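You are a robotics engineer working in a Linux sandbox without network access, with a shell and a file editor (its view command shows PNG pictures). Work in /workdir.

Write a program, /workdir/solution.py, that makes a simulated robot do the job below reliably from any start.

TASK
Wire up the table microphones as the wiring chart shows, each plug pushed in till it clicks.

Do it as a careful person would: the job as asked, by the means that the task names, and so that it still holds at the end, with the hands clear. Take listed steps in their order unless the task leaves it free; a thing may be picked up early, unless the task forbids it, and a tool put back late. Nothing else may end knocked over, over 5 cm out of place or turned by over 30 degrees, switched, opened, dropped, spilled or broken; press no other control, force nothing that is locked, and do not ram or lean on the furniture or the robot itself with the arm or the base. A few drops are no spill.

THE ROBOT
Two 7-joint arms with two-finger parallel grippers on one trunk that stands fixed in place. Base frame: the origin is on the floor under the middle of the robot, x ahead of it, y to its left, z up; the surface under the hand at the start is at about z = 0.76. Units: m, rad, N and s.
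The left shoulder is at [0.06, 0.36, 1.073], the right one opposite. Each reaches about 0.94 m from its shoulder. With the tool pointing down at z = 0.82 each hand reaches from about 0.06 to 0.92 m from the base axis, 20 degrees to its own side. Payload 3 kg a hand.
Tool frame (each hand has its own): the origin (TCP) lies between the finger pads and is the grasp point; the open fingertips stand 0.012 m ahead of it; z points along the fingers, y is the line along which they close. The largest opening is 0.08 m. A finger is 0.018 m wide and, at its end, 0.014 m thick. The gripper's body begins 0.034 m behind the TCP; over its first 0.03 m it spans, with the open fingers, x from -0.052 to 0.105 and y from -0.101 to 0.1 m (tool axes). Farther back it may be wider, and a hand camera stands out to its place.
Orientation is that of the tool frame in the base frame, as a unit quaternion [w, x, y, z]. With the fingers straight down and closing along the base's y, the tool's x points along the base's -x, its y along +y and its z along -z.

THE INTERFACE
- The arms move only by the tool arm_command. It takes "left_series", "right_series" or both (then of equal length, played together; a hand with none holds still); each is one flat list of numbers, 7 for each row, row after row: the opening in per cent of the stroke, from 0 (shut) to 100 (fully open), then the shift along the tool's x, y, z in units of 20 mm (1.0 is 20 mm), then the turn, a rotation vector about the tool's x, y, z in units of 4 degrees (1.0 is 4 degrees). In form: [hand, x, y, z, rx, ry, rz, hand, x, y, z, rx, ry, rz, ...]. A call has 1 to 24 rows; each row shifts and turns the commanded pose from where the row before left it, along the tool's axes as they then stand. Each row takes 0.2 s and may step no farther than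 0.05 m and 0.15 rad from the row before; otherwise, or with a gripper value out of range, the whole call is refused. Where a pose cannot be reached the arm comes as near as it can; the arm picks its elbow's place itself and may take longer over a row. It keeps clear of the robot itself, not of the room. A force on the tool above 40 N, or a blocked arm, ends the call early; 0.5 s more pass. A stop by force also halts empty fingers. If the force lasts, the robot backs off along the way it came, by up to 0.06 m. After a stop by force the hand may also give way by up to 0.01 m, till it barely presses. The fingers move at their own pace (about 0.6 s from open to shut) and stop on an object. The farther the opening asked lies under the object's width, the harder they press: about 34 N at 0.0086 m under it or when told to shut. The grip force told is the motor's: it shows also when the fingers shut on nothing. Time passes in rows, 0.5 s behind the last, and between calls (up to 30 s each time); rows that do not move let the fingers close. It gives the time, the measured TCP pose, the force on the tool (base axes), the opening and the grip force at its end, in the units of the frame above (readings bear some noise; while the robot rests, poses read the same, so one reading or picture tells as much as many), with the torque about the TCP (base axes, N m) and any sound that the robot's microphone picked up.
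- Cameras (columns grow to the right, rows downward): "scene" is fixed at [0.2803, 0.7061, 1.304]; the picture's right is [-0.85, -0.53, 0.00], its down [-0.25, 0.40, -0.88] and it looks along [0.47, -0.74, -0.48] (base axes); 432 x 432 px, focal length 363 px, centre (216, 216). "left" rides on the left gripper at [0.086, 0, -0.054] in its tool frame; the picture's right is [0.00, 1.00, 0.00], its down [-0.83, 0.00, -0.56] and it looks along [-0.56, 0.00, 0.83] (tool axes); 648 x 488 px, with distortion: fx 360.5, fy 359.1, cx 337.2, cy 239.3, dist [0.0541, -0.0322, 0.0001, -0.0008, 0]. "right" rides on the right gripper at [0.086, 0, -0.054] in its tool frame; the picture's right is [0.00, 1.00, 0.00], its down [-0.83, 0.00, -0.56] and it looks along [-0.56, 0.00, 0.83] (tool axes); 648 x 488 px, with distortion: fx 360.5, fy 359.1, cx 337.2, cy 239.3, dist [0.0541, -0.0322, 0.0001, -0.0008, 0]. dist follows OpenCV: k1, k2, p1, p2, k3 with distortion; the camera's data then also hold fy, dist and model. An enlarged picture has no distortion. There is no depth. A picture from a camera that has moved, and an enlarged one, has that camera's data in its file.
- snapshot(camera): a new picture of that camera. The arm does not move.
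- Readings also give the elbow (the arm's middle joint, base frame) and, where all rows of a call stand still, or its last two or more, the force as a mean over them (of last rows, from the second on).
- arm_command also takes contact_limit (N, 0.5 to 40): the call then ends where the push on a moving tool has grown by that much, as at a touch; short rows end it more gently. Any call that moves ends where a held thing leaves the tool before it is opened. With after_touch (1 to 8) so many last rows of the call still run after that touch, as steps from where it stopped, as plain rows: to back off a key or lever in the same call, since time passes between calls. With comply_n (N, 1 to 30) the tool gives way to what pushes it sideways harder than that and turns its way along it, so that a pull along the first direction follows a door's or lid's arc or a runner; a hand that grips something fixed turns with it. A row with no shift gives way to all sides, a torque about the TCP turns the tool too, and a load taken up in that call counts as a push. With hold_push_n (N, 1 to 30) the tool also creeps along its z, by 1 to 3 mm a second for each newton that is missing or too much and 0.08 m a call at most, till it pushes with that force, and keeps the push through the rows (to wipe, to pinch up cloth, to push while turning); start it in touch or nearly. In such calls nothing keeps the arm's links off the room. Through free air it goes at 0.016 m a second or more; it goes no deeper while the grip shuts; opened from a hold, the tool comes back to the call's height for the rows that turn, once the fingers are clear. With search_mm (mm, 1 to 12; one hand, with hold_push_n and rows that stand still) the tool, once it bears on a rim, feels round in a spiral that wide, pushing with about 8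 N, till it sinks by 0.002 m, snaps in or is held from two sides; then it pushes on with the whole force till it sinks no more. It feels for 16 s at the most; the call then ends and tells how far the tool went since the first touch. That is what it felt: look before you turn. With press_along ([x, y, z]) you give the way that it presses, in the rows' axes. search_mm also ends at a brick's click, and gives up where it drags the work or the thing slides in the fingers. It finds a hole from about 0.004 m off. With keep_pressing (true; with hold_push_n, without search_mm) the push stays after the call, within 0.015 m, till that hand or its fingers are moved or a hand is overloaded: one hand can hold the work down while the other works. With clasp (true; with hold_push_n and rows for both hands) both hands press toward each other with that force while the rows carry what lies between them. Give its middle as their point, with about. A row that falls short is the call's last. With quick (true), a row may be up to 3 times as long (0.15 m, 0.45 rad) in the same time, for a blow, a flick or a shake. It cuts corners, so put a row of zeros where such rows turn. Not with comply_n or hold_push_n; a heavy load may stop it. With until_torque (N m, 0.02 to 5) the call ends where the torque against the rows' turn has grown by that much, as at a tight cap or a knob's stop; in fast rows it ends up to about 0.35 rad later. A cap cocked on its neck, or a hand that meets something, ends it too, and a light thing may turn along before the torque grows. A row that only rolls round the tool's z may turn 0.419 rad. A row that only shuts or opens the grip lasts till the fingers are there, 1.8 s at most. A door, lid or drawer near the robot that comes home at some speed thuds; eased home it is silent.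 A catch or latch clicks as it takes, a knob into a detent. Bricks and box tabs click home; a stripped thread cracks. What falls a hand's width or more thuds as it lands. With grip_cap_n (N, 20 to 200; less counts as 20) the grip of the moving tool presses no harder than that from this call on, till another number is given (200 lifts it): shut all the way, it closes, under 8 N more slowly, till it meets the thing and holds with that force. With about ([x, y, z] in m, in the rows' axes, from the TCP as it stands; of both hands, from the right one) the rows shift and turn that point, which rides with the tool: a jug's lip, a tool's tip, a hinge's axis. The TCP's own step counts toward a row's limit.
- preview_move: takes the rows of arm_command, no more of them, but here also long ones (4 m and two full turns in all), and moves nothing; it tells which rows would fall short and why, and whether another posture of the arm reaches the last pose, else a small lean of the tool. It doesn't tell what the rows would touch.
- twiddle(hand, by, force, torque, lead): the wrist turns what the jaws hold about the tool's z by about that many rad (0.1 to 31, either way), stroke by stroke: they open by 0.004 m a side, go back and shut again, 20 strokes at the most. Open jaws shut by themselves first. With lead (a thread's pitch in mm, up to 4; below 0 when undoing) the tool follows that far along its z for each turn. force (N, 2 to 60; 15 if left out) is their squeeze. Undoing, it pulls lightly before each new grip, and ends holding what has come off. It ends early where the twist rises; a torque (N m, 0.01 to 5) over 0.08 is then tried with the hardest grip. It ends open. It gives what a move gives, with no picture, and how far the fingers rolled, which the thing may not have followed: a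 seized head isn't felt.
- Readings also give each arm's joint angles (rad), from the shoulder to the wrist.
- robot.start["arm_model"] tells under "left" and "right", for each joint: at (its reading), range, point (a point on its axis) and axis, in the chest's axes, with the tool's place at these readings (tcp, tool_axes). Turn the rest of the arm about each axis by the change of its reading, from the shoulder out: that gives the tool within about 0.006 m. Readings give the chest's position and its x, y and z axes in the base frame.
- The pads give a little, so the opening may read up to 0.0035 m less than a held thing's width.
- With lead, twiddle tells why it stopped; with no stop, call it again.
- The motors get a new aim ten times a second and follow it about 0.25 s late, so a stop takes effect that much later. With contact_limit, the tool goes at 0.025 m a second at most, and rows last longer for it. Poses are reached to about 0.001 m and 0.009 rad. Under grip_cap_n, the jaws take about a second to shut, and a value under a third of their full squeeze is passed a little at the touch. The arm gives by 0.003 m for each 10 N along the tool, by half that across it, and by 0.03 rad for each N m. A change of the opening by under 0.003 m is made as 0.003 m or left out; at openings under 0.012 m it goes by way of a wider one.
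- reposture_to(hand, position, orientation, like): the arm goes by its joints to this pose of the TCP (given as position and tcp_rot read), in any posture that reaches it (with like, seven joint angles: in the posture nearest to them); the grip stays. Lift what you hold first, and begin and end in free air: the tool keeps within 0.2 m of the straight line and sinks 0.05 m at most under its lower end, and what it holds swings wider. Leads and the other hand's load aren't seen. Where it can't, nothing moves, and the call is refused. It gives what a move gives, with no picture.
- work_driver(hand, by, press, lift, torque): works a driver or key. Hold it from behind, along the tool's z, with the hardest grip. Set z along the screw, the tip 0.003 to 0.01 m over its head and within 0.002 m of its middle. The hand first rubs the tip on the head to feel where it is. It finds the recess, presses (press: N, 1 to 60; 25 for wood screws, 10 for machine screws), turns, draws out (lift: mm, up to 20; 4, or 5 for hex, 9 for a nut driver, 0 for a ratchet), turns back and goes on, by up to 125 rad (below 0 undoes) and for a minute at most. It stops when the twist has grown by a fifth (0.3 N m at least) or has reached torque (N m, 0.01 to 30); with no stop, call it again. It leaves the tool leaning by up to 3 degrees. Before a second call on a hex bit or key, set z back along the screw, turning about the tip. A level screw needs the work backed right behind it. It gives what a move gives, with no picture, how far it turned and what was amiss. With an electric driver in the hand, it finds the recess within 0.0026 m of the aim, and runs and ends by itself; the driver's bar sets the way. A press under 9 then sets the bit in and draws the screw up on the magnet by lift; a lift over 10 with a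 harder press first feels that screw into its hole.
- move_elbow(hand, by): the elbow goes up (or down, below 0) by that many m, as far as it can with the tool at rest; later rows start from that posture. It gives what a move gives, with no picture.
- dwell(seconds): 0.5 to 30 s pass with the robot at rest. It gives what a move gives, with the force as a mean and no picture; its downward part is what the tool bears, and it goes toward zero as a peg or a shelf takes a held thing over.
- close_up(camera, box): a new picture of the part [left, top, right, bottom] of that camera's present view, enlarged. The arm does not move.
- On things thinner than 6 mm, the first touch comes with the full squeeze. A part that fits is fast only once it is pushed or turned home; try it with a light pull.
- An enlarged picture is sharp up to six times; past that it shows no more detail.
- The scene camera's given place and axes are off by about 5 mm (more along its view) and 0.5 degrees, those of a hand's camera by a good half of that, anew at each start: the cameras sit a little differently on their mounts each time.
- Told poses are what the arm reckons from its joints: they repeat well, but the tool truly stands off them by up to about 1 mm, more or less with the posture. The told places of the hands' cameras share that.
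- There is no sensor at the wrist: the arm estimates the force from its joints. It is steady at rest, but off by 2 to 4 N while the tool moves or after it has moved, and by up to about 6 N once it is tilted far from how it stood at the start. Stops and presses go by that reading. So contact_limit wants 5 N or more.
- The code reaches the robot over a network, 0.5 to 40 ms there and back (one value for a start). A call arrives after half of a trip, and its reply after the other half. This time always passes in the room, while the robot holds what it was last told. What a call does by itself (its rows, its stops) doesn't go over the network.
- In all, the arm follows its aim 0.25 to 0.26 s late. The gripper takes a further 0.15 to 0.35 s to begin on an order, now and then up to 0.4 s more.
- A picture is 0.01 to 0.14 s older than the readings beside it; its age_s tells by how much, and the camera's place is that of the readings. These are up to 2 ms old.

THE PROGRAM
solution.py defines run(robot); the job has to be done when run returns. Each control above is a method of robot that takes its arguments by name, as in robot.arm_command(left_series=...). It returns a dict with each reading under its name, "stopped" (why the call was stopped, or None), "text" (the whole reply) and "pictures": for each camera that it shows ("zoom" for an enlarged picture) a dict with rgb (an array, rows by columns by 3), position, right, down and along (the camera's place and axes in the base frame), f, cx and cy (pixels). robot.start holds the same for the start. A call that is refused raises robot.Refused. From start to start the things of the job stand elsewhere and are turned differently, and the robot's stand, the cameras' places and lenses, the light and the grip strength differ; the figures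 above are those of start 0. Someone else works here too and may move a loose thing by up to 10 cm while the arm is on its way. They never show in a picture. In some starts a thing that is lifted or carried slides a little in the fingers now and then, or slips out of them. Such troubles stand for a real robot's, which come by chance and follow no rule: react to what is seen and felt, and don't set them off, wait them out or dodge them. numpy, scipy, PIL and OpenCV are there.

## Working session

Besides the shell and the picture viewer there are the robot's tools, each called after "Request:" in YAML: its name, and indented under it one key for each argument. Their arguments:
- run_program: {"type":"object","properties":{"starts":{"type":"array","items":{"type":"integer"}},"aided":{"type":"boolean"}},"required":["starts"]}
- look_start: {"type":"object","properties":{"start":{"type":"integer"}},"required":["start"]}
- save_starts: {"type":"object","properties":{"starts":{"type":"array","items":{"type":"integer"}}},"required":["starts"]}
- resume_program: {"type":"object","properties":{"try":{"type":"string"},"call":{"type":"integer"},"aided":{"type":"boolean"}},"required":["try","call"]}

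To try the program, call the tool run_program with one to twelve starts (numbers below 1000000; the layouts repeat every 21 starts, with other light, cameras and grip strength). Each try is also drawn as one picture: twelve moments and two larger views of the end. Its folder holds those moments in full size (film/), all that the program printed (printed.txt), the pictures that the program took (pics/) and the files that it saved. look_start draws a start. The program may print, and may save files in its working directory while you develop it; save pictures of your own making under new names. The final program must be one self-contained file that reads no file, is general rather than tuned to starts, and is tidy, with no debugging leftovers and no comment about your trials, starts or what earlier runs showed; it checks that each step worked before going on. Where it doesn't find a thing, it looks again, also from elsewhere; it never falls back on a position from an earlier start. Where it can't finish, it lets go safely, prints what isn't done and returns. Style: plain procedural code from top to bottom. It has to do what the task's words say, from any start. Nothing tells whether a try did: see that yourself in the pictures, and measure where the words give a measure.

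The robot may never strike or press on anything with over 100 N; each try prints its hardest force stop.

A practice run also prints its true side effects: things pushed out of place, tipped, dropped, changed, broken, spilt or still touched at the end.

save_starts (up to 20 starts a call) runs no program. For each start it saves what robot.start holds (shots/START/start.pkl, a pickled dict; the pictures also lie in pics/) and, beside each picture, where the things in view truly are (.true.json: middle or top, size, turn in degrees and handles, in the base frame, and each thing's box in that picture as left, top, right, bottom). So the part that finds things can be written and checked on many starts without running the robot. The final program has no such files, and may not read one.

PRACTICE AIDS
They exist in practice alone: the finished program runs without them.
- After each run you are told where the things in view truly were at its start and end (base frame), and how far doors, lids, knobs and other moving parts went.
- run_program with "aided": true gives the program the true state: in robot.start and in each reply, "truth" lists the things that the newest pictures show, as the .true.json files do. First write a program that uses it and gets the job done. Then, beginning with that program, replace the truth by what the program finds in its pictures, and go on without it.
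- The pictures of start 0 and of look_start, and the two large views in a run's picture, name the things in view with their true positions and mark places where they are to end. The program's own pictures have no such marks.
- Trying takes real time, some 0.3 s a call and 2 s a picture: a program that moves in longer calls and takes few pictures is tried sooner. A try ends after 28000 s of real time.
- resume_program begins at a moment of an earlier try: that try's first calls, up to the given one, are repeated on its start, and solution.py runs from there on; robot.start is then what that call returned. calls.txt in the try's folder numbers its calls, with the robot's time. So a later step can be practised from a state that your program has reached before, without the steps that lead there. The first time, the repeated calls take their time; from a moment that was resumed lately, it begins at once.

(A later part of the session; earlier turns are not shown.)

```bash
cd /workdir; python3 dev/lg.py '038_start69' | cut -c1-230; python3 dev/lg.py '038_start59' 0 1000 | cut -c1-260
```

```text
== 038_start69

[21|7|c16] rake c11.1 left .69 .12 .77 .64 .11 .77
[37|10|c26] LINE L30 c8 @0.64,0.09,-94 way1 t5.5 push 1:14 2:19 3:21 |SHOULDERS push 1:9 2:14 3:9*
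[89|17|c73] S1 IN L30b c2 @0.61,0.40,82 t1.0 t3.5>5.3>8.0 |side21 0,-0.6,-1 sq5:-7/-14.5*
[151|25|c122] S2 IN R20 c6 @0.65,-0.17,82 w14.7 t8.2 |side29 f0.42 4,-1.4,-0 sq5:-8/-13.9*
[211|33|c165] S1 OUT R20 c1 @0.61,-0.34,-96 |sock -3,0,0 t5.4>6.3 |side37 2,-1.0,3 sq7:-4/15.2*
[271|41|c209] move_plug c6.8 .64 -.37 -95.5 right 20 0 .00 .00 .0 .61 -.49 -100.5 w14.7
[301|46|c230] S2 OUT R20 c3 @0.68,-0.18,78 w14.7 t9.0 |side50 4,-0.6,2 sq5:-7/14.2*
[357|54|c274] S3 IN R20 c0 @0.62,-0.40,-94 t4.7>5.5 |side58 1,-1.8,4 sq8:-4/-13.4 g10 STOP40 sq9:-3/-12.9 g2 |side59 f0.41 10,0.6,0 sq4:-10/-13.7*
[436|63|c337] rake c12.4 right .73 -.43 .77 .68 -.42 .77
[454|67|c349] move_plug c8.1 .69 -.49 -81.5 right 10 10 .00 .00 1.0 .63 -.61 -101.7 w14.7
[482|72|c369] rake c7.3 right .70 -.34 .77 .66 -.32 .77
[503|76|c381] S3 OUT R20 c8 @0.65,-0.28,84 |sock 4,2,-2 w14.7 t5.8 |side80 2,-1.0,4 sq6:-5/12.7*
[564|84|c426] S4 IN R20 c0 @0.63,-0.56,-88 w14.7 t3.5>4.7>7.0 |side88 3,-1.0,-0 sq6:-7/-14.1 g10 STOP40 sq7:-6/-14.0*
[620|91|c470] move_plug c10.2 .65 .33 75.5 left 10 -10 .00 .00 1.0 .63 .49 89.8 STOP40
[644|95|c487] USB L30 c13 @0.64,0.48,94 |hov 0.31 |ROLL OVER
[672|100|c507] move_plug c9.3 .65 .48 85.5 left 20 0 .00 .00 .0 .61 .48 96.6 |hov 0.33 |ROLL OVER
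[697|104|c525] move_plug c15.9 .64 .48 91.5 left 20 0 .00 .00 .0 .61 .52 96.0 |hov 0.34 |ROLL OVER
[723|108|c543] move_plug c15.1 .65 .48 84.5 left 10 0 .00 .00 .4 .61 .48 96.6 |hov 0.35 |ROLL OVER
[747|112|c560] rake c14.3 left .66 .41 .77 .61 .41 .77
[764|115|c570] USB L30 c13 @0.60,0.48,94 |hov 0.31 |ROLL OVER
[793|120|c590] USB L30 c13 @0.62,0.48,87 |hov 0.30 |ROLL OVER
[821|125|c610] USB L30b c17 @0.60,0.48,93 |hov 0.30 |ROLL OVER
[848|130|c627] USB L30b c17 @0.62,0.48,88 |hov 0.30 |ROLL OVER
[877|135|c647] rake c15.4 left .59 .43 .77 .64 .44 .77
[895|138|c657] rake c16.3 left .64 .41 .77 .69 .40 .77 STOP40
[927|145|c677] USB L30 c13 @0.69,0.48,88 |hov 0.30 |ROLL OVER
[955|150|c697] USB L30 c13 @0.70,0.48,78 |hov 0.28 |ROLL OVER
[984|155|c717] move_plug c14.2 .69 .48 84.5 left 20 0 .00 .00 .0 .61 .56 96.6 |hov 0.33 |ROLL OVER
[1010|159|c735] USB L30b c17 @0.71,0.48,77 |hov 0.28 |ROLL OVER
[1039|164|c755] rake c11.3 left .70 .41 .77 .65 .41 .77
[1057|167|c765] rake c12.4 left .65 .39 .77 .60 .39 .77
[1075|170|c775] rake c13.4 left .59 .39 .77 .64 .39 .77
[1094|173|c785] rake c15.8 left .62 .44 .77 .73 .46 .77
[1116|176|c796] USB L30 c10 @0.76,0.51,73 |hov 0.27
[1132|181|c806] rake c12.9 left .68 .24 .77 .63 .25 .77
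[1150|184|c816] USB L30 c4 @0.62,0.20,-102 |hov 0.33 |ROLL OVER
[1177|189|c833] USB L30 c4 @0.63,0.19,-103 |hov 0.32 |ROLL OVER
[1217|198|c863] USB L30b c7 @0.62,0.20,-107 |hov 0.30 |ROLL OVER
[1246|203|c881] rake c7.9 left .65 .22 .77 .60 .23 .77
[1262|206|c891] USB L30 c8 @0.59,0.20,-110 |hov 0.30 |landed 9.3 |hov 0.30 |landed 9.3 |hov 0.30 |landed 9.1
[1301|213|c920] move_plug c8.2 .75 .49 57.0 left 20 0 .00 .00 .0 .70 .49 68.8 |hov 0.30 |ROLL OVER
[1326|217|c937] move_plug c9.3 .73 .49 64.5 left 20 0 .00 .00 .0 .61 .53 86.6 |hov 0.30 |ROLL OVER
[1353|221|c955] USB L30b c15 @0.59,0.20,-112 |hov 0.29 |landed 10.9 |hov 0.31 |ROLL OVER
[1391|227|c982] USB L30 c12 @0.57,0.21,-118 |hov 0.28 |landed 6.9 |hov 0.28 |ROLL OVER
[1426|233|c1006] rake c13.2 left .59 .26 .77 .64 .24 .77
[1443|236|c1016] rake c14.9 left .67 .30 .77 .62 .32 .77
[1460|239|c1026] rake c15.9 left .59 .29 .77 .66 .28 .77
[1478|242|c1036] USB L30b c13 @0.75,0.51,63 |hov 0.25
[1494|247|c1046] rake c16.3 left .73 .44 .77 .69 .46 .77
[1512|250|c1056] NONE
[1528|257|c1071] NONE
[1544|264|c1086] NONE |END ['control USB', 'call box USB', 'control REC', 'recorder IN']
== 038_start59

[22|7|c16] rake c11.1 left .71 .27 .77 .63 .24 .77
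[41|10|c26] LINE L30 c9 @0.62,0.30,98 t7.7 push 2:14 4:12 6:14*
[77|16|c52] rake c7.0 left .70 .02 .77 .67 -.03 .77
[93|19|c62] S1 IN L30 c5 @0.67,-0.08,-88 w15.4 t4.6>6.9 |side23 -2,-0.0,2 sq8:-5/-14.4 g15 STOP( the force on the tool passed its limit at 47) sq9:-3/-14.4 g0 |side24 f0.38 10,0.7,-0 sq3:-11/-13.7*
[172|28|c125] S1 OUT R20 c4 @0.58,-0.10,94 |sock 4,0,-0 t7.9 |side32 -0,0.5,1 sq6:-6/14.0 g10 STOP40 sq7:-4/13.4*
[235|36|c170] S2 IN L20 c0 @0.60,-0.17,-103 t4.3>6.1 |side40 -1,0.9,-0 sq8:-3/-13.0*
[301|44|c219] move_plug c9.2 .71 -.09 106.0 right 10 -10 .00 .00 1.0 .61 .10 106.2 w15.4
[331|49|c241] S2 OUT R20 c7 @0.61,0.08,113 |sock 4,0,-1 t3.5>4.0>5.5>9.1 |side53 2,2.2,-0 sq7:-8/15.9 g13 STOP40 sq8:-6/16.8 g5 |side54 7,1.5,-2 sq2:-12/14.8 g10 STOP( the force on the tool passed its limit at 46) sq3:-16/14.7 g0 |side55 1,0.6,-2 sq7:-8/15.4*
[434|59|c322] rake c6.2 right .71 -.23 .77 .65 -.27 .77
[455|63|c334] S3 IN R20 c0 @0.66,-0.33,-83 |sock 4,-2,0 |landed 79.3 |landed 92.2 |landed 92.7
[493|71|c365] S3 IN R10 c4 @0.66,-0.33,-83 t2.9>4.2>5.5>8.1 |side75 1,1.6,-1 sq5:-9/-14.0*
[550|79|c408] rake c17.1 left .73 -.07 .77 .61 -.01 .77
[582|83|c423] S4 IN R20 c17 @0.65,-0.09,-53 |landed 98.3 |landed 100.1 |landed 100.5
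[623|91|c456] S4 IN R10 c21 @0.65,-0.09,-53 w15.4 t9.2 |side95 f0.07 12,-3.0,2
[667|99|c486] rake c8.3 right .73 -.33 .77 .63 -.36 .77
[692|103|c498] S4 IN R20 c2 @0.64,-0.42,-88 |sock 2,-4,0 |landed 38.9 |landed 35.8 |landed 35.1
[731|111|c529] S4 IN R10 c6 @0.64,-0.42,-90 t6.2 |side115 -2,1.3,-0 sq7:-5/-13.7*
[791|119|c575] S3 OUT R20 c1 @0.61,-0.13,166 |SOCKET NOT SEEN |side124 f0.10 10,3.8,-10
[817|128|c595] S3 OUT R20 c0 @0.61,-0.13,163 |SOCKET NOT SEEN |side133 f0.11 10,3.6,-11
[843|137|c615] S3 OUT R20 c0 @0.60,-0.13,163 |SOCKET NOT SEEN |side142 f0.10 10,3.6,-11
[869|146|c635] S3 OUT R20 c0 @0.60,-0.13,163 |SOCKET NOT SEEN |side151 f0.11 10,3.6,-11
[896|155|c655] S3 OUT R20 c0 @0.60,-0.13,163 |SOCKET NOT SEEN |side160 f0.11 10,3.6,-11
[922|164|c675] S3 OUT R20 c0 @0.60,-0.13,163 |SOCKET NOT SEEN |side169 f0.10 10,3.6,-11
[950|172|c694] move_plug c7.6 .61 .46 84.5 left 20 0 .00 .00 .0 .63 .54 90.6
[979|176|c714] USB L30 c13 @0.64,0.54,90 way1
```

```bash
cd /workdir; ls; wc -l src/*.py solution.py
```

```text
__pycache__
dev
old
pics
runs
shots
solution.py
src
start0
v
   149 src/a_base.py
   103 src/b_camera.py
   157 src/c_units.py
   223 src/d_leads.py
   130 src/e_moves.py
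   345 src/f_plug.py
   250 src/g_plan.py
  1395 solution.py
  2752 total
```

```bash
cd /workdir; cat src/a_base.py src/b_camera.py
```

```text
"""Wires up the table microphones.

Headings are in degrees about the vertical (0 is straight ahead).  A hand's tilt is how far its
fingers lean toward its heading; its camera is on the side that it leans away from.
"""
import cv2
import numpy as np
from scipy import ndimage
from scipy.optimize import least_squares
from scipy.spatial.transform import Rotation

TABLE_Z, TABLE_EDGE_X = 0.760, 0.545
UP = np.array([0.0, 0.0, 1.0])
SIDE = {'left': 1, 'right': -1}
SHOULDER = {'left': np.array([0.06, 0.36, 1.073]), 'right': np.array([0.06, -0.36, 1.073])}

state = {}


# ---------------------------------------------------------------- geometry

def ahead(heading):
    a = np.radians(heading)
    return np.array([np.cos(a), np.sin(a), 0.0])


def leftward(heading):
    return ahead(heading + 90)


def wrap(angle):
    return (angle + 180) % 360 - 180


def heading_of(vector):
    return np.degrees(np.arctan2(vector[1], vector[0]))


def at_height(point, z):
    return np.array([point[0], point[1], z])


def tool_axes(heading, tilt, roll=0.0):
    return Rotation.from_euler('ZXY', [heading, roll, 180 - tilt], degrees=True).as_matrix()


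def level_axes(heading):
    return np.column_stack([ahead(heading), leftward(heading), UP])


# ---------------------------------------------------------------- the arms

def call(name, **arguments):
    reply = getattr(state['robot'], name)(**arguments)
    state['now'] = {**state['now'], **reply}
    state['clicked'] |= any(line.startswith('heard') and 'snap' in line for line in reply['text'].split('\n'))
    return reply


def tool_pose(hand):
    w, x, y, z = state['now'][hand + '_tcp_rot']
    return np.array(state['now'][hand + '_position'], float), Rotation.from_quat([x, y, z, w]).as_matrix()


def wrist_middle(hand, point):
    return heading_of(point - SHOULDER[hand]) - 44 * SIDE[hand]


def wrist_heading(hand, point, heading):
    """The heading, give or take whole turns, that lies nearest the middle of the wrist's range."""
    return wrist_middle(hand, point) + wrap(heading - wrist_middle(hand, point))


def reaches(hand, point, heading, tilt, roll=0.0):
    pointing = tool_axes(heading, tilt, roll)[:, 2]
    wrist = point - 0.207 * pointing - SHOULDER[hand]
    stretch = np.hypot(wrist @ pointing, np.linalg.norm(np.cross(wrist, pointing)) - 0.088)
    return stretch < 0.695 and abs(wrap(heading - wrist_middle(hand, point))) < 158


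def stance(hand):
    """Place, heading, tilt and roll of a hand."""
    point, axes = tool_pose(hand)
    heading = heading_of(axes[:, 1]) - 90
    heading = state['heading'][hand] + wrap(heading - state['heading'][hand])
    tilt = np.arctan2(axes[:, 2] @ ahead(heading), -axes[:, 0] @ ahead(heading))
    return point, heading, np.degrees(tilt), np.degrees(np.arcsin(axes[2, 1]))


def row_between(opening, begin, end):
    axes = tool_axes(*begin[1:])
    turn = Rotation.from_matrix(axes.T @ tool_axes(*end[1:])).as_rotvec(degrees=True)
    return [min(opening / 0.0008, 100), *(axes.T @ (end[0] - begin[0]) / 0.02), *(turn / 4)]


def between(begin, end, share):
    return tuple(a + (b - a) * share for a, b in zip(begin, end))


def play(hand, rows, **options):
    for first in range(0, len(rows), 22):
        series = [float(value) for row in rows[first:first + 22] for value in row]
        reply = call('arm_command', **{hand + '_series': series}, **options)
        state['heading'][hand] = stance(hand)[1]
        if reply['stopped']:
            dbg('   stopped', hand, reply['stopped'][:150], stance(hand))
            break
    return reply


def go(hand, stances, step=0.045, **options):
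    """Moves a hand through stances, slowly where it goes down among things; with no roll given, the fingertips are level."""
    way = [stance(hand)]
    for end in stances:
        begin, end = way[-1], (*end, 0.0)[:4]
        turn = np.linalg.norm(np.subtract(end[1:], begin[1:]))
        sinking = min(begin[0][2], TRAVEL_Z) - end[0][2]
        count = max(1, int(np.ceil(max(np.linalg.norm(end[0] - begin[0]) / step, sinking / 0.018, turn / 7.5))))
        way += [between(begin, end, (k + 1) / count) for k in range(count)]
    return play(hand, [row_between(state['opening'][hand], *ends) for ends in zip(way, way[1:])], **options)


def shift(hand, by, step=0.02, **options):
    point, *angles = stance(hand)
    return go(hand, [(point + by, *angles)], step, **options)


def settle(hand, point, *angles):
    """Corrects the hand till it stands as asked; tells whether it came near."""
    for _ in range(3):
        if np.linalg.norm(stance(hand)[0] - point) > 0.0004:
            go(hand, [(point, *angles)], 0.015)
    return np.linalg.norm(stance(hand)[0] - point) < 0.002


def set_fingers(hand, opening):
    state['opening'][hand] = min(opening, 0.08)
    return play(hand, [[state['opening'][hand] / 0.0008, 0, 0, 0, 0, 0, 0]])


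def force_on(hand):
    return np.array(state['now'][hand + '_force'], float)


def start(robot):
    state.update(robot=robot, now=dict(robot.start), heading={hand: 0.0 for hand in SIDE}, working=None,
                 opening={hand: 0.08 for hand in SIDE}, mount={hand: CAMERA_MOUNT for hand in SIDE},
                 wired=[], latched={}, failed=[], tipped=np.zeros(3), clicked=False, held=None)
    state['first view'] = {hand: make_view(hand, robot.start['pictures'][hand]) for hand in SIDE}


# ---------------------------------------------------------------- the hand cameras

CAMERA_MOUNT = np.array([0.086, 0.0, -0.054])
PAD_REAR_X, PAD_FRONT_X, PAD_TIP_Z, PAD_TOP_Z, PAD_DEPTH = 0.0112, -0.0055, 0.0086, -0.0073, 0.0081


def make_view(hand, picture):
    point, axes = tool_pose(hand)
    return {'rgb': picture['rgb'].astype(np.float32), 'tool': (point, axes),
            'origin': point + axes @ state['mount'][hand],
            'axes': np.array([picture['right'], picture['down'], picture['along']], float),
            'focal': np.array([picture['f'], picture.get('fy', picture['f'])]),
            'centre': np.array([picture['cx'], picture['cy']]) - 0.5,
            'dist': np.array(picture.get('dist', np.zeros(5)), float),
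            'opening': state['now'][hand + '_opening'], 'hand': hand}


def look(hand):
    return make_view(hand, call('snapshot', camera=hand)['pictures'][hand])


def project(view, points):
    """Pixels of points; those behind the camera or far to its side land outside the picture."""
    local = (points - view['origin']) @ view['axes'].T
    depth = np.maximum(local[..., 2], 1e-4)
    x, y = np.clip(local[..., 0] / depth, -1.3, 1.3), np.clip(local[..., 1] / depth, -1.0, 1.0)
    k1, k2, p1, p2, k3 = view['dist']
    r2 = np.minimum(x * x + y * y, 1.6)
    gain = 1 + r2 * (k1 + r2 * (k2 + r2 * k3))
    bent = np.stack([x * gain + 2 * p1 * x * y + p2 * (r2 + 2 * x * x),
                     y * gain + 2 * p2 * x * y + p1 * (r2 + 2 * y * y)], -1)
    return view['centre'] + view['focal'] * bent


def sample(image, pixels):
    flat = np.asarray(pixels, np.float32).reshape(-1, 2)
    padded = np.vstack([flat, np.zeros((-len(flat) % 512, 2), np.float32)]).reshape(-1, 512, 2)
    values = cv2.remap(image, padded, None, cv2.INTER_LINEAR, borderMode=cv2.BORDER_REPLICATE)
    return values.reshape((-1,) + image.shape[2:])[:len(flat)].reshape(pixels.shape[:-1] + image.shape[2:])


def blur(image, sigma):
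    return cv2.GaussianBlur(np.asarray(image, np.float32), (0, 0), sigma)


def clear_of_fingers(view):
    """1 where the picture shows the room, 0 on its rim and on the hand's own fingers."""
    point, axes = view['tool']
    free = np.zeros(view['rgb'].shape[:2], np.uint8)
    free[2:-2, 2:-2] = 1
    for side in (-1, 1):
        corners = np.array([[x, side * (view['opening'] / 2 + y), z] for x in (-0.011, 0.013)
                            for y, z in ((-0.002, 0.011), (0.016, 0.011), (-0.002, -0.012), (0.03, -0.04), (0.02, -0.01))])
        cv2.fillConvexPoly(free, cv2.convexHull(project(view, point + corners @ axes.T).astype(np.int32)), 0)
    return free.astype(np.float32)


def mount_seen_in(view):
    """Where the camera sits on the hand, from the edges of the finger pads in its picture."""
    point, axes = view['tool']
    half = view['opening'] / 2
    ends = np.array([edge for s in (-1, 1) for edge in (
        [(PAD_REAR_X, s * (half + PAD_DEPTH), PAD_TOP_Z + 0.002), (PAD_REAR_X - 0.001, s * (half + PAD_DEPTH), PAD_TIP_Z - 0.002)],
        [(PAD_REAR_X - 0.001, s * (half + 0.002), PAD_TIP_Z), (PAD_REAR_X - 0.001, s * (half + 0.007), PAD_TIP_Z)],
        [(PAD_FRONT_X, s * (half + 0.001), PAD_TOP_Z), (PAD_FRONT_X, s * (half + 0.005), PAD_TOP_Z)])])
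    share = np.linspace(0, 1, 8)[None, :, None]
    edges = point + (ends[:, :1] * (1 - share) + ends[:, 1:] * share) @ axes.T
    pixels = project(view, edges)
    run = pixels[:, -1] - pixels[:, 0]
    normal = np.stack([-run[:, 1], run[:, 0]], 1) / np.linalg.norm(run, axis=1)[:, None]
    pads = project(view, point + np.repeat([[0, -half - 0.004, 0.002], [0, half + 0.004, 0.002]], 3, 0) @ axes.T)
    normal *= np.sign(((pixels.mean(1) - pads) * normal).sum(1))[:, None]

    image = blur(view['rgb'], 1.0)
    steps = np.arange(-0.0105, 0.0106, 0.00075)
    offsets = np.stack(np.meshgrid(steps, steps, steps), -1).reshape(-1, 3)
    tried = project(view, edges - offsets[:, None, None])
    levels = np.log(image + 8)
    step = sample(levels, tried + 2.5 * normal[:, None]) - sample(levels, tried - 2.5 * normal[:, None])
    contrast = np.minimum(np.linalg.norm(step, axis=-1), 1.0)
    contrast[:, [0, 3]] = 2 * np.clip(step[:, [0, 3]].mean(-1), 0, 1)
    offset = offsets[np.argmax(contrast.mean((1, 2)) - 0.002 * ((offsets / 0.003) ** 2).sum(1))]

    for span in (5.0, 3.5):
        pixels = project(view, edges - offset)
        across = np.arange(-span, span + 0.01, 0.25)
        profile = sample(image, pixels[:, None] + across[:, None, None] * normal[:, None, None]).mean(2)
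        slope = np.linalg.norm(profile[:, 8:] - profile[:, :-8], axis=-1) + 1e-3
        crest = np.maximum(slope - 0.7 * slope.max(1, keepdims=True), 0)
        found = pixels.mean(1) + normal * ((crest * across[4:-4]).sum(1) / crest.sum(1))[:, None]
        weight = np.minimum(slope.max(1) / 15, 1)
        offset = least_squares(lambda x: ((project(view, edges - x).mean(1) - found) * normal).sum(1) * weight,
                               offset, x_scale=1e-3, loss='soft_l1', f_scale=0.7).x
    return axes.T @ (view['origin'] + offset - point)


def calibrate(hand, views):
    """Sets the camera's place on the hand from these pictures, and corrects them too."""
    state['mount'][hand] = np.median([mount_seen_in(view) for view in views], axis=0)
    for view in views:
        view['origin'] = view['tool'][0] + view['tool'][1] @ state['mount'][hand]
```

```bash
cd /workdir; cat src/f_plug.py
```

```text
# ---------------------------------------------------------------- handling a plug

# A grip: the hand's tilt and roll, how far behind the body's middle it takes a plug, how far
# the fingertips stay over the table, and how much it is disliked.
UPRIGHT_GRIPS = [(20, 0, 0.005, 0.0055, 0.0), (10, 0, 0.004, 0.0055, 0.4)]
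LOW_GRIPS = [(30, 0, 0.011, 0.004, 0.6), (30, 0, 0.015, 0.002, 1.2)]
# These reach nearer to a seat, but leave the plug askew in the fingers: they only serve to move it.
ROLLED_GRIPS = [(10, 10, 0.004, 0.006, 1.0), (10, -10, 0.004, 0.006, 1.0)]
# Where a plug is tried at its socket: how far left of and above the place that was seen.
TRIES = [(0, 0), (0, -0.001), (0, 0.001), (0.001, 0), (-0.001, 0), (0, -0.0023), (0, 0.0023)]
FINGERTIP_EDGE = np.array([-0.009, 0.0, 0.012])
# In a squeeze: how far beside the plug's axis the fingers are, and how far the seat's top is over the lower one.
SQUEEZE_ASIDE, SQUEEZE_RISE = 0.0138, TABLE_Z + SEAT_SIZE[2] - LOW_Z - 0.001


def grip_stance(plug, grip):
    tilt, roll, back, lift, _ = grip
    rise = lift + 0.012 * np.cos(np.radians(tilt)) + 0.009 * np.sin(np.radians(tilt)) - BODY_HEIGHT / 2
    return plug['place'] + tool_axes(plug['heading'], 0, roll) @ [back, 0, -rise], plug['heading'], tilt, roll


def holding_stance(held, plug):
    """Where the hand stands when the plug that it holds lies like this one."""
    point = plug['place'] - tool_axes(plug['heading'], held['tilt']) @ held['middle']
    return point, wrist_heading(held['hand'], point, plug['heading']), held['tilt'], 0.0


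def still_holds(held):
    return state['now'][held['hand'] + '_opening'] > held['width'] - 0.003


def let_go(hand, colour):
    set_fingers(hand, BODY_WIDTH[colour] + 0.012)
    state['held'] = None
    shift(hand, 0.04 * UP)


def roll_over(hand, plug):
    """Tips a plug that stands on its narrow side between the fingers over to where there is more room."""
    def taken(way):
        return map_at('cords', plug['place'] + np.outer([0.015, 0.02, 0.025], way)).max() + 0.7 * (way @ state['tipped'])

    way = state['tipped'] = min(leftward(plug['heading']), -leftward(plug['heading']), key=taken)
    set_fingers(hand, BODY_HEIGHT + 0.010)
    point, *angles = stance(hand)
    go(hand, [(point + 0.004 * way + 0.003 * UP, *angles), (point + 0.020 * way + 0.012 * UP, *angles)], 0.002)


def reach_for(hand, plug, grip):
    """Brings the open fingers down on both sides of a plug; gives the plug as seen from close by, or None."""
    for _ in range(3):
        state['opening'][hand] = BODY_WIDTH[plug['colour']] + 0.012
        point, *angles = grip_stance(plug, grip)
        if travel(hand, point + 0.05 * UP, *angles)['stopped']:
            break
        view = look(hand)
        dbg_keep(view, 'hover')
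        seen = fit_plug(view, plug, (0.011, 0.011, 0, 14, 0))
        dbg('  hover', hand, plug['colour'], 'fit', seen['fit'], 1000 * (seen['place'] - plug['place'])[:2], seen['heading'] - plug['heading'])
        point, heading, *angles = grip_stance(seen, grip)
        plug, angles = seen, (wrist_heading(hand, point, heading), *angles)
        if seen['fit'] < 0.27 or hand_room(point, *angles) < 0:
            break
        go(hand, [(point + 0.02 * UP, *angles)], 0.02)
        go(hand, [(point, *angles)], 0.005, contact_limit=9)
        if stance(hand)[0][2] < point[2] + 0.002 and settle(hand, point, *angles):
            return seen
        dbg('  landed', 1000 * (stance(hand)[0] - point)[2])
        # A finger has come down on a neighbour: opening the hand slides that aside.
        shift(hand, -0.0015 * UP)
        set_fingers(hand, state['opening'][hand] + 0.036)
        shift(hand, 0.04 * UP)
    return None


def pick_up(hand, plug, grip):
    """Takes a plug off the table; gives how it sits in the hand, or None."""
    colour, seen = plug['colour'], reach_for(hand, plug, grip)
    if seen:
        set_fingers(hand, 0.0)
        point, axes = tool_pose(hand)
        held = {'hand': hand, 'colour': colour, 'middle': (seen['place'] - point) @ axes * [1, 0, 1],
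                'tilt': stance(hand)[2], 'width': state['now'][hand + '_opening']}
        dbg('  gripped', held['width'], 1000 * held['middle'], stance(hand), force_on(hand))
        if -0.0024 < held['width'] - BODY_WIDTH[colour] < 0.0015:
            state['held'] = held
            shift(hand, (CARRY_Z - point[2]) * UP)
            if still_holds(held):
                return held
        elif abs(held['width'] - BODY_HEIGHT) < 0.002:
            dbg('  ROLL OVER')
            roll_over(hand, seen)
        let_go(hand, colour)
    state['failed'].append((plug['place'], grip))
    return None


def carry(held, plug):
    """Takes the held plug to this place, round or over whatever is between; tells whether it arrived."""
    hand = held['hand']
    here, there = stance(hand), holding_stance(held, plug)
    lowest = OVER_LOOPS_Z if any(plug_in(socket)['place'][2] > LOW_Z for socket in state['wired']) else CARRY_Z
    toward = (there[0] - here[0]) / np.linalg.norm(there[0] - here[0])
    ways = []
    for level, back in ((lowest, 0), (lowest, 0.02), (lowest, 0.05), (OVER_LOOPS_Z, 0), (TRAVEL_Z, 0)):
        # A high lift goes aslant, so as not to draw the cord taut.
        lifted = (at_height(here[0] + 0.4 * (level - CARRY_Z) * toward, max(level, here[0][2])), *here[1:])
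        over = (at_height(there[0], max(level, there[0][2])), *there[1:])
        turned = [((lifted[0] + over[0]) / 2 - [back, 0, 0], *there[1:])] if back else []
        ways.append([here, lifted, *turned, over, there])
    need = min(0.008, hand_room(*here) - 0.001, hand_room(*there) - 0.001)
    way = next((way for way in ways if way_room(way) >= need), ways[-1])
    dbg('  carry way', [w is way for w in ways].index(True), way_room(way))
    return not go(hand, way[1:], 0.025)['stopped'] and still_holds(held)


def lay_down(held):
    """Lowers the held plug onto the table where it is, or nearer to the robot where there is no room, and lets go."""
    hand = held['hand']
    point, *angles = stance(hand)
    low = at_height(point, PLUG_Z + 0.0005 - (tool_axes(*angles) @ held['middle'])[2])
    while hand_room(low, *angles) < 0.003:
        low[0] -= 0.01
    if still_holds(held):
        go(hand, [(at_height(low, point[2]), *angles), (at_height(low, min(point[2], low[2] + 0.02)), *angles)], 0.02)
        go(hand, [(low, *angles)], 0.005, contact_limit=8)
    let_go(hand, held['colour'])


def depth_in(held, socket):
    """How far the held plug's tip is past a socket's mouth."""
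    point, axes = tool_pose(held['hand'])
    touching = plug_in(socket, TIP_LENGTH[held['colour']])
    return (point + axes @ held['middle'] - touching['place']) @ ahead(touching['heading'])


def ease_off(hand, inward):
    """Takes the push off a hand, whose arm has given under it."""
    shift(hand, 0.0002 * min(force_on(hand) @ inward, 0) * inward)


def start_plug(held, socket):
    """Feels the held plug's tip into a socket; tells whether it went in.  If not, it is laid down in front."""
    hand, length, axes = held['hand'], TIP_LENGTH[held['colour']], level_axes(unit_of(socket)['heading'])
    inward, rim = axes[:, 0], -0.0025 if socket in STACK_SOCKETS else -0.0005
    state['clicked'] = False
    if carry(held, plug_in(socket, length + 0.011)):
        dbg_look(hand, 'before')
        for left, up in TRIES:
            before = plug_in(socket, length + 0.004)
            before['place'] += axes @ [0, left, up]
            if not (still_holds(held) and settle(hand, *holding_stance(held, before))):
                break
            shift(hand, (0.004 + length) * inward, 0.001, contact_limit=7)
            depth = depth_in(held, socket)
            dbg('   touch', 1000 * depth, 1000 * left, 1000 * up, np.round(force_on(hand) @ axes, 1), state['clicked'])
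            if state['clicked'] or depth > rim + 0.0022:
                unit_of(socket)['place'] = unit_of(socket)['place'] + left * axes[:, 1]
                return True
            rim = max(rim, depth)
            shift(hand, -(depth + 0.005) * inward, 0.003)
        shift(hand, -0.03 * inward, 0.005)
    dbg('  LAY DOWN')
    lay_down(held)
    return False


def push_on(hand, inward, unloaded, force, free_way):
    """Pushes in short steps till a click, this force, or the end of the way; tells whether it met anything."""
    begin, push, allowed_for, met, limit = stance(hand)[0], 0.0, 0.0, False, free_way
    # A tilted hand gives way upward under a push, which would cock the plug in its socket.
    rise = 0.000075 * np.sin(np.radians(2 * stance(hand)[2]))
    for _ in range(16):
        gone = (stance(hand)[0] - begin) @ inward
        if push > 8 and not met:
            met, limit = True, gone + 0.0065
        if state['clicked'] or push > force or gone >= limit:
            break
        stopped = shift(hand, 0.002 * inward - rise * (push - allowed_for) * UP)['stopped']
        allowed_for, push = push, unloaded - force_on(hand) @ inward
        dbg('     push', 1000 * (stance(hand)[0] - begin) @ inward, push, state['clicked'])
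        if stopped:
            break
    return met


def work_in(hand, axes, unloaded):
    """Pushes harder and harder on a plug's shoulders while leading its tail round, which frees a cocked plug."""
    begin, inward, aside = stance(hand)[0], axes[:, 0], np.zeros(3)
    for step in range(12):
        if state['clicked'] or (stance(hand)[0] - begin) @ inward > 0.006:
            break
        missing = 14 + 0.7 * step - (unloaded - force_on(hand) @ inward)
        before, aside = aside, axes @ [0, 0.002 * np.sin(step * np.pi / 2), 0.0007 + 0.002 * np.cos(step * np.pi / 2)]
        shift(hand, aside - before + np.clip(missing / 5000, -0.001, 0.0015) * inward)
        dbg('     push', 1000 * (stance(hand)[0] - begin) @ inward, unloaded - force_on(hand) @ inward, state['clicked'])
    shift(hand, -aside)


def tap(hand, inward):
    """Draws the fingers back and brings them forward briskly; the lagging arm goes about half as far as it is told."""
    shift(hand, -0.014 * inward, 0.004)
    point, *angles = stance(hand)
    way = [(point + reach * inward, *angles) for reach in (0, 0.047, 0.002, 0.008)]
    play(hand, [row_between(state['opening'][hand], *ends) for ends in zip(way, way[1:])])


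def push_shoulders(held, socket):
    """Lets go of a plug in the stack, so that it can set itself straight, and pushes on its shoulders.

    Where the stack slides away from that, the plug gets a tap, which the stack's own mass stands against.
    """
    hand, unit, home = held['hand'], unit_of(socket), plug_in(socket)['place']
    axes, angles = level_axes(unit['heading']), (stance(hand)[1], 20, 0)
    inward, (point, tool) = axes[:, 0], tool_pose(hand)
    reach = BODY_LENGTH / 2 * inward + tool_axes(*angles) @ FINGERTIP_EDGE
    behind = at_height(point + tool @ held['middle'], home[2]) - reach - 0.006 * inward
    set_fingers(hand, held['width'] + 0.007)
    go(hand, [(behind, *angles)], 0.005)
    settle(hand, behind, *angles)
    set_fingers(hand, BOOT_WIDTH + 0.001)
    dbg('  SHOULDERS'); dbg_look(hand, 'shoulders')
    for attempt in range(4):
        unloaded = force_on(hand) @ inward
        if not push_on(hand, inward, unloaded, 8, 0.022):
            break
        if attempt == 0:
            work_in(hand, axes, unloaded)
        ease_off(hand, inward)
        shoved = np.linalg.norm(unit['place'] - unit['first place']) + (stance(hand)[0] + reach - home) @ inward
        if state['clicked'] or shoved > 0.03:
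            break
        tap(hand, inward)
        dbg('  TAP', 1000 * shoved, state['clicked'])


def push_home(held, socket):
    """Pushes a started plug home in the stack; tells whether it is in the socket."""
    hand, inward = held['hand'], ahead(unit_of(socket)['heading'])
    push_on(hand, inward, force_on(hand) @ inward, 20, TIP_LENGTH[held['colour']] + 0.004 - depth_in(held, socket))
    ease_off(hand, inward)
    if not state['clicked']:
        push_shoulders(held, socket)
    let_go(hand, held['colour'])
    return state['clicked'] or not measure_socket(hand, socket)


def leave_started(held, socket):
    """Puts a started plug deep enough into a seat to stay there, and lets go."""
    inward = ahead(unit_of(socket)['heading'])
    for _ in range(3):
        if depth_in(held, socket) < 0.0055:
            shift(held['hand'], 0.003 * inward, 0.001)
            dbg('   deeper', 1000 * depth_in(held, socket), np.round(force_on(held['hand']) @ inward, 1))
    ease_off(held['hand'], inward)
    let_go(held['hand'], held['colour'])


def squeeze_stance(plug, aside, step):
    """A hand set across a seat's face, and its opening, after so many steps of a squeeze.

    One fingertip is beside the plug's boot, the other on the seat's top.
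    """
    axes = level_axes(plug['heading'])
    low = plug['place'] + axes @ [-0.0175 + 0.0022 * step, aside, 0.001]
    high = plug['place'] + axes @ [0.0565 - 0.0016 * step, aside, 0.001 + SQUEEZE_RISE]
    angles = plug['heading'] + 90, 0, -np.degrees(np.arcsin(SQUEEZE_RISE / np.linalg.norm(high - low)))
    return ((low + high) / 2 - 0.012 * tool_axes(*angles)[:, 2], *angles), np.linalg.norm(high - low)


def see_started(hand, plug, side):
    """Looks at a plug that stands in a seat; gives it as if it stood straight and how far its tail is left of that, or None."""
    axes = level_axes(plug['heading'])
    there, state['opening'][hand] = squeeze_stance(plug, side * SQUEEZE_ASIDE, 0)
    travel(hand, there[0] + 0.045 * UP, *there[1:])
    view = look(hand)
    dbg_keep(view, 'side')
    seen = fit_plug(view, plug, (0.012, 0.007, 0, 11, 0))
    along, left, _ = (seen['place'] - plug['place']) @ axes
    lean = np.sin(np.radians(seen['heading'] - plug['heading']))
    mouth = left + (BODY_LENGTH / 2 + 0.005) * lean
    dbg('  side', hand, 'fit', seen['fit'], 1000 * along, 1000 * mouth, seen['heading'] - plug['heading'])
    if seen['fit'] < 0.25:
        return None
    return {**plug, 'place': plug['place'] + axes @ [along, mouth - np.clip(mouth, -0.0012, 0.0012), 0]}, -(BODY_LENGTH + 0.005) * lean


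def squeeze(hand, plug, side, tail, press):
    """Draws a started plug in with one finger, while the other bears on the seat's top with this force."""
    aside = side * (SQUEEZE_ASIDE + min(side * tail, 0))
    wide, _ = squeeze_stance(plug, side * (SQUEEZE_ASIDE + 0.003 + max(1.6 * side * tail, 0)), 0)
    there, _ = squeeze_stance(plug, aside, 0)
    go(hand, [(wide[0] + 0.03 * UP, *wide[1:]), (wide[0] + 0.003 * UP, *wide[1:])], 0.012)
    settle(hand, there[0] + 0.003 * UP, *there[1:])
    unloaded = force_on(hand)[2]
    shift(hand, -0.007 * UP, 0.003)
    for _ in range(5):
        missing = press - (force_on(hand)[2] - unloaded)
        if missing < 1.5:
            break
        shift(hand, -min(missing / 1800, 0.004) * UP, 0.003)
    for step in range(1, 11):
        later, opening = squeeze_stance(plug, aside, step)
        stopped = play(hand, [row_between(opening, there, later), row_between(opening, later, later)])['stopped']
        there = later
        point, axes = tool_pose(hand)
        fingertip = point + axes @ [0, state['now'][hand + '_opening'] / 2, 0.012]
        dbg('    ', step, np.round(1000 * (fingertip - plug['place']) @ level_axes(plug['heading']), 1), np.round(force_on(hand) @ level_axes(plug['heading']), 1), state['now'][hand + '_grasp_force'], 'SNAP' if state['clicked'] else '')
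        if state['clicked'] or stopped or (fingertip - plug['place']) @ ahead(plug['heading']) > -0.002:
            break
    set_fingers(hand, state['now'][hand + '_opening'] + 0.006)
    shift(hand, 0.05 * UP)


def squeeze_home(socket):
    """Squeezes a started plug home in a seat, which would slide away from a plain push.

    Tells whether a plug is seen in the socket.
    """
    plug, inner = plug_in(socket, 0.006), -np.sign(unit_of(socket)['sockets'][socket][1])
    there, _ = squeeze_stance(plug, inner * SQUEEZE_ASIDE, 0)
    hand = min(SIDE, key=lambda hand: (not reaches(hand, *there), hand != state['working']))
    for press in (11, 14, 17, 17):
        if state['clicked']:
            break
        seen = see_started(hand, plug, inner)
        if not seen:
            return False
        plug, tail = seen
        # The finger goes on the side that the plug leans to, and so sets it straight.
        outer, _ = squeeze_stance(plug, -inner * (SQUEEZE_ASIDE + 0.008), 0)
        side = -inner if inner * tail < -0.001 and hand_room(outer[0] + 0.01 * UP, *outer[1:]) > 0.003 else inner
        dbg('   squeeze', 'inner' if side == inner else 'OUTER', 1000 * tail * side)
        squeeze(hand, plug, side, tail, press)
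    return True


def rake(hand, begin, end):
    state['failed'].append((begin, None))
    state['opening'][hand] = 0.0
    if not (travel(hand, begin + 0.02 * UP, 0, 20)['stopped'] or shift(hand, -0.02 * UP, 0.004, contact_limit=9)['stopped']):
        shift(hand, end - begin, 0.005, contact_limit=9)
    shift(hand, 0.04 * UP)
```

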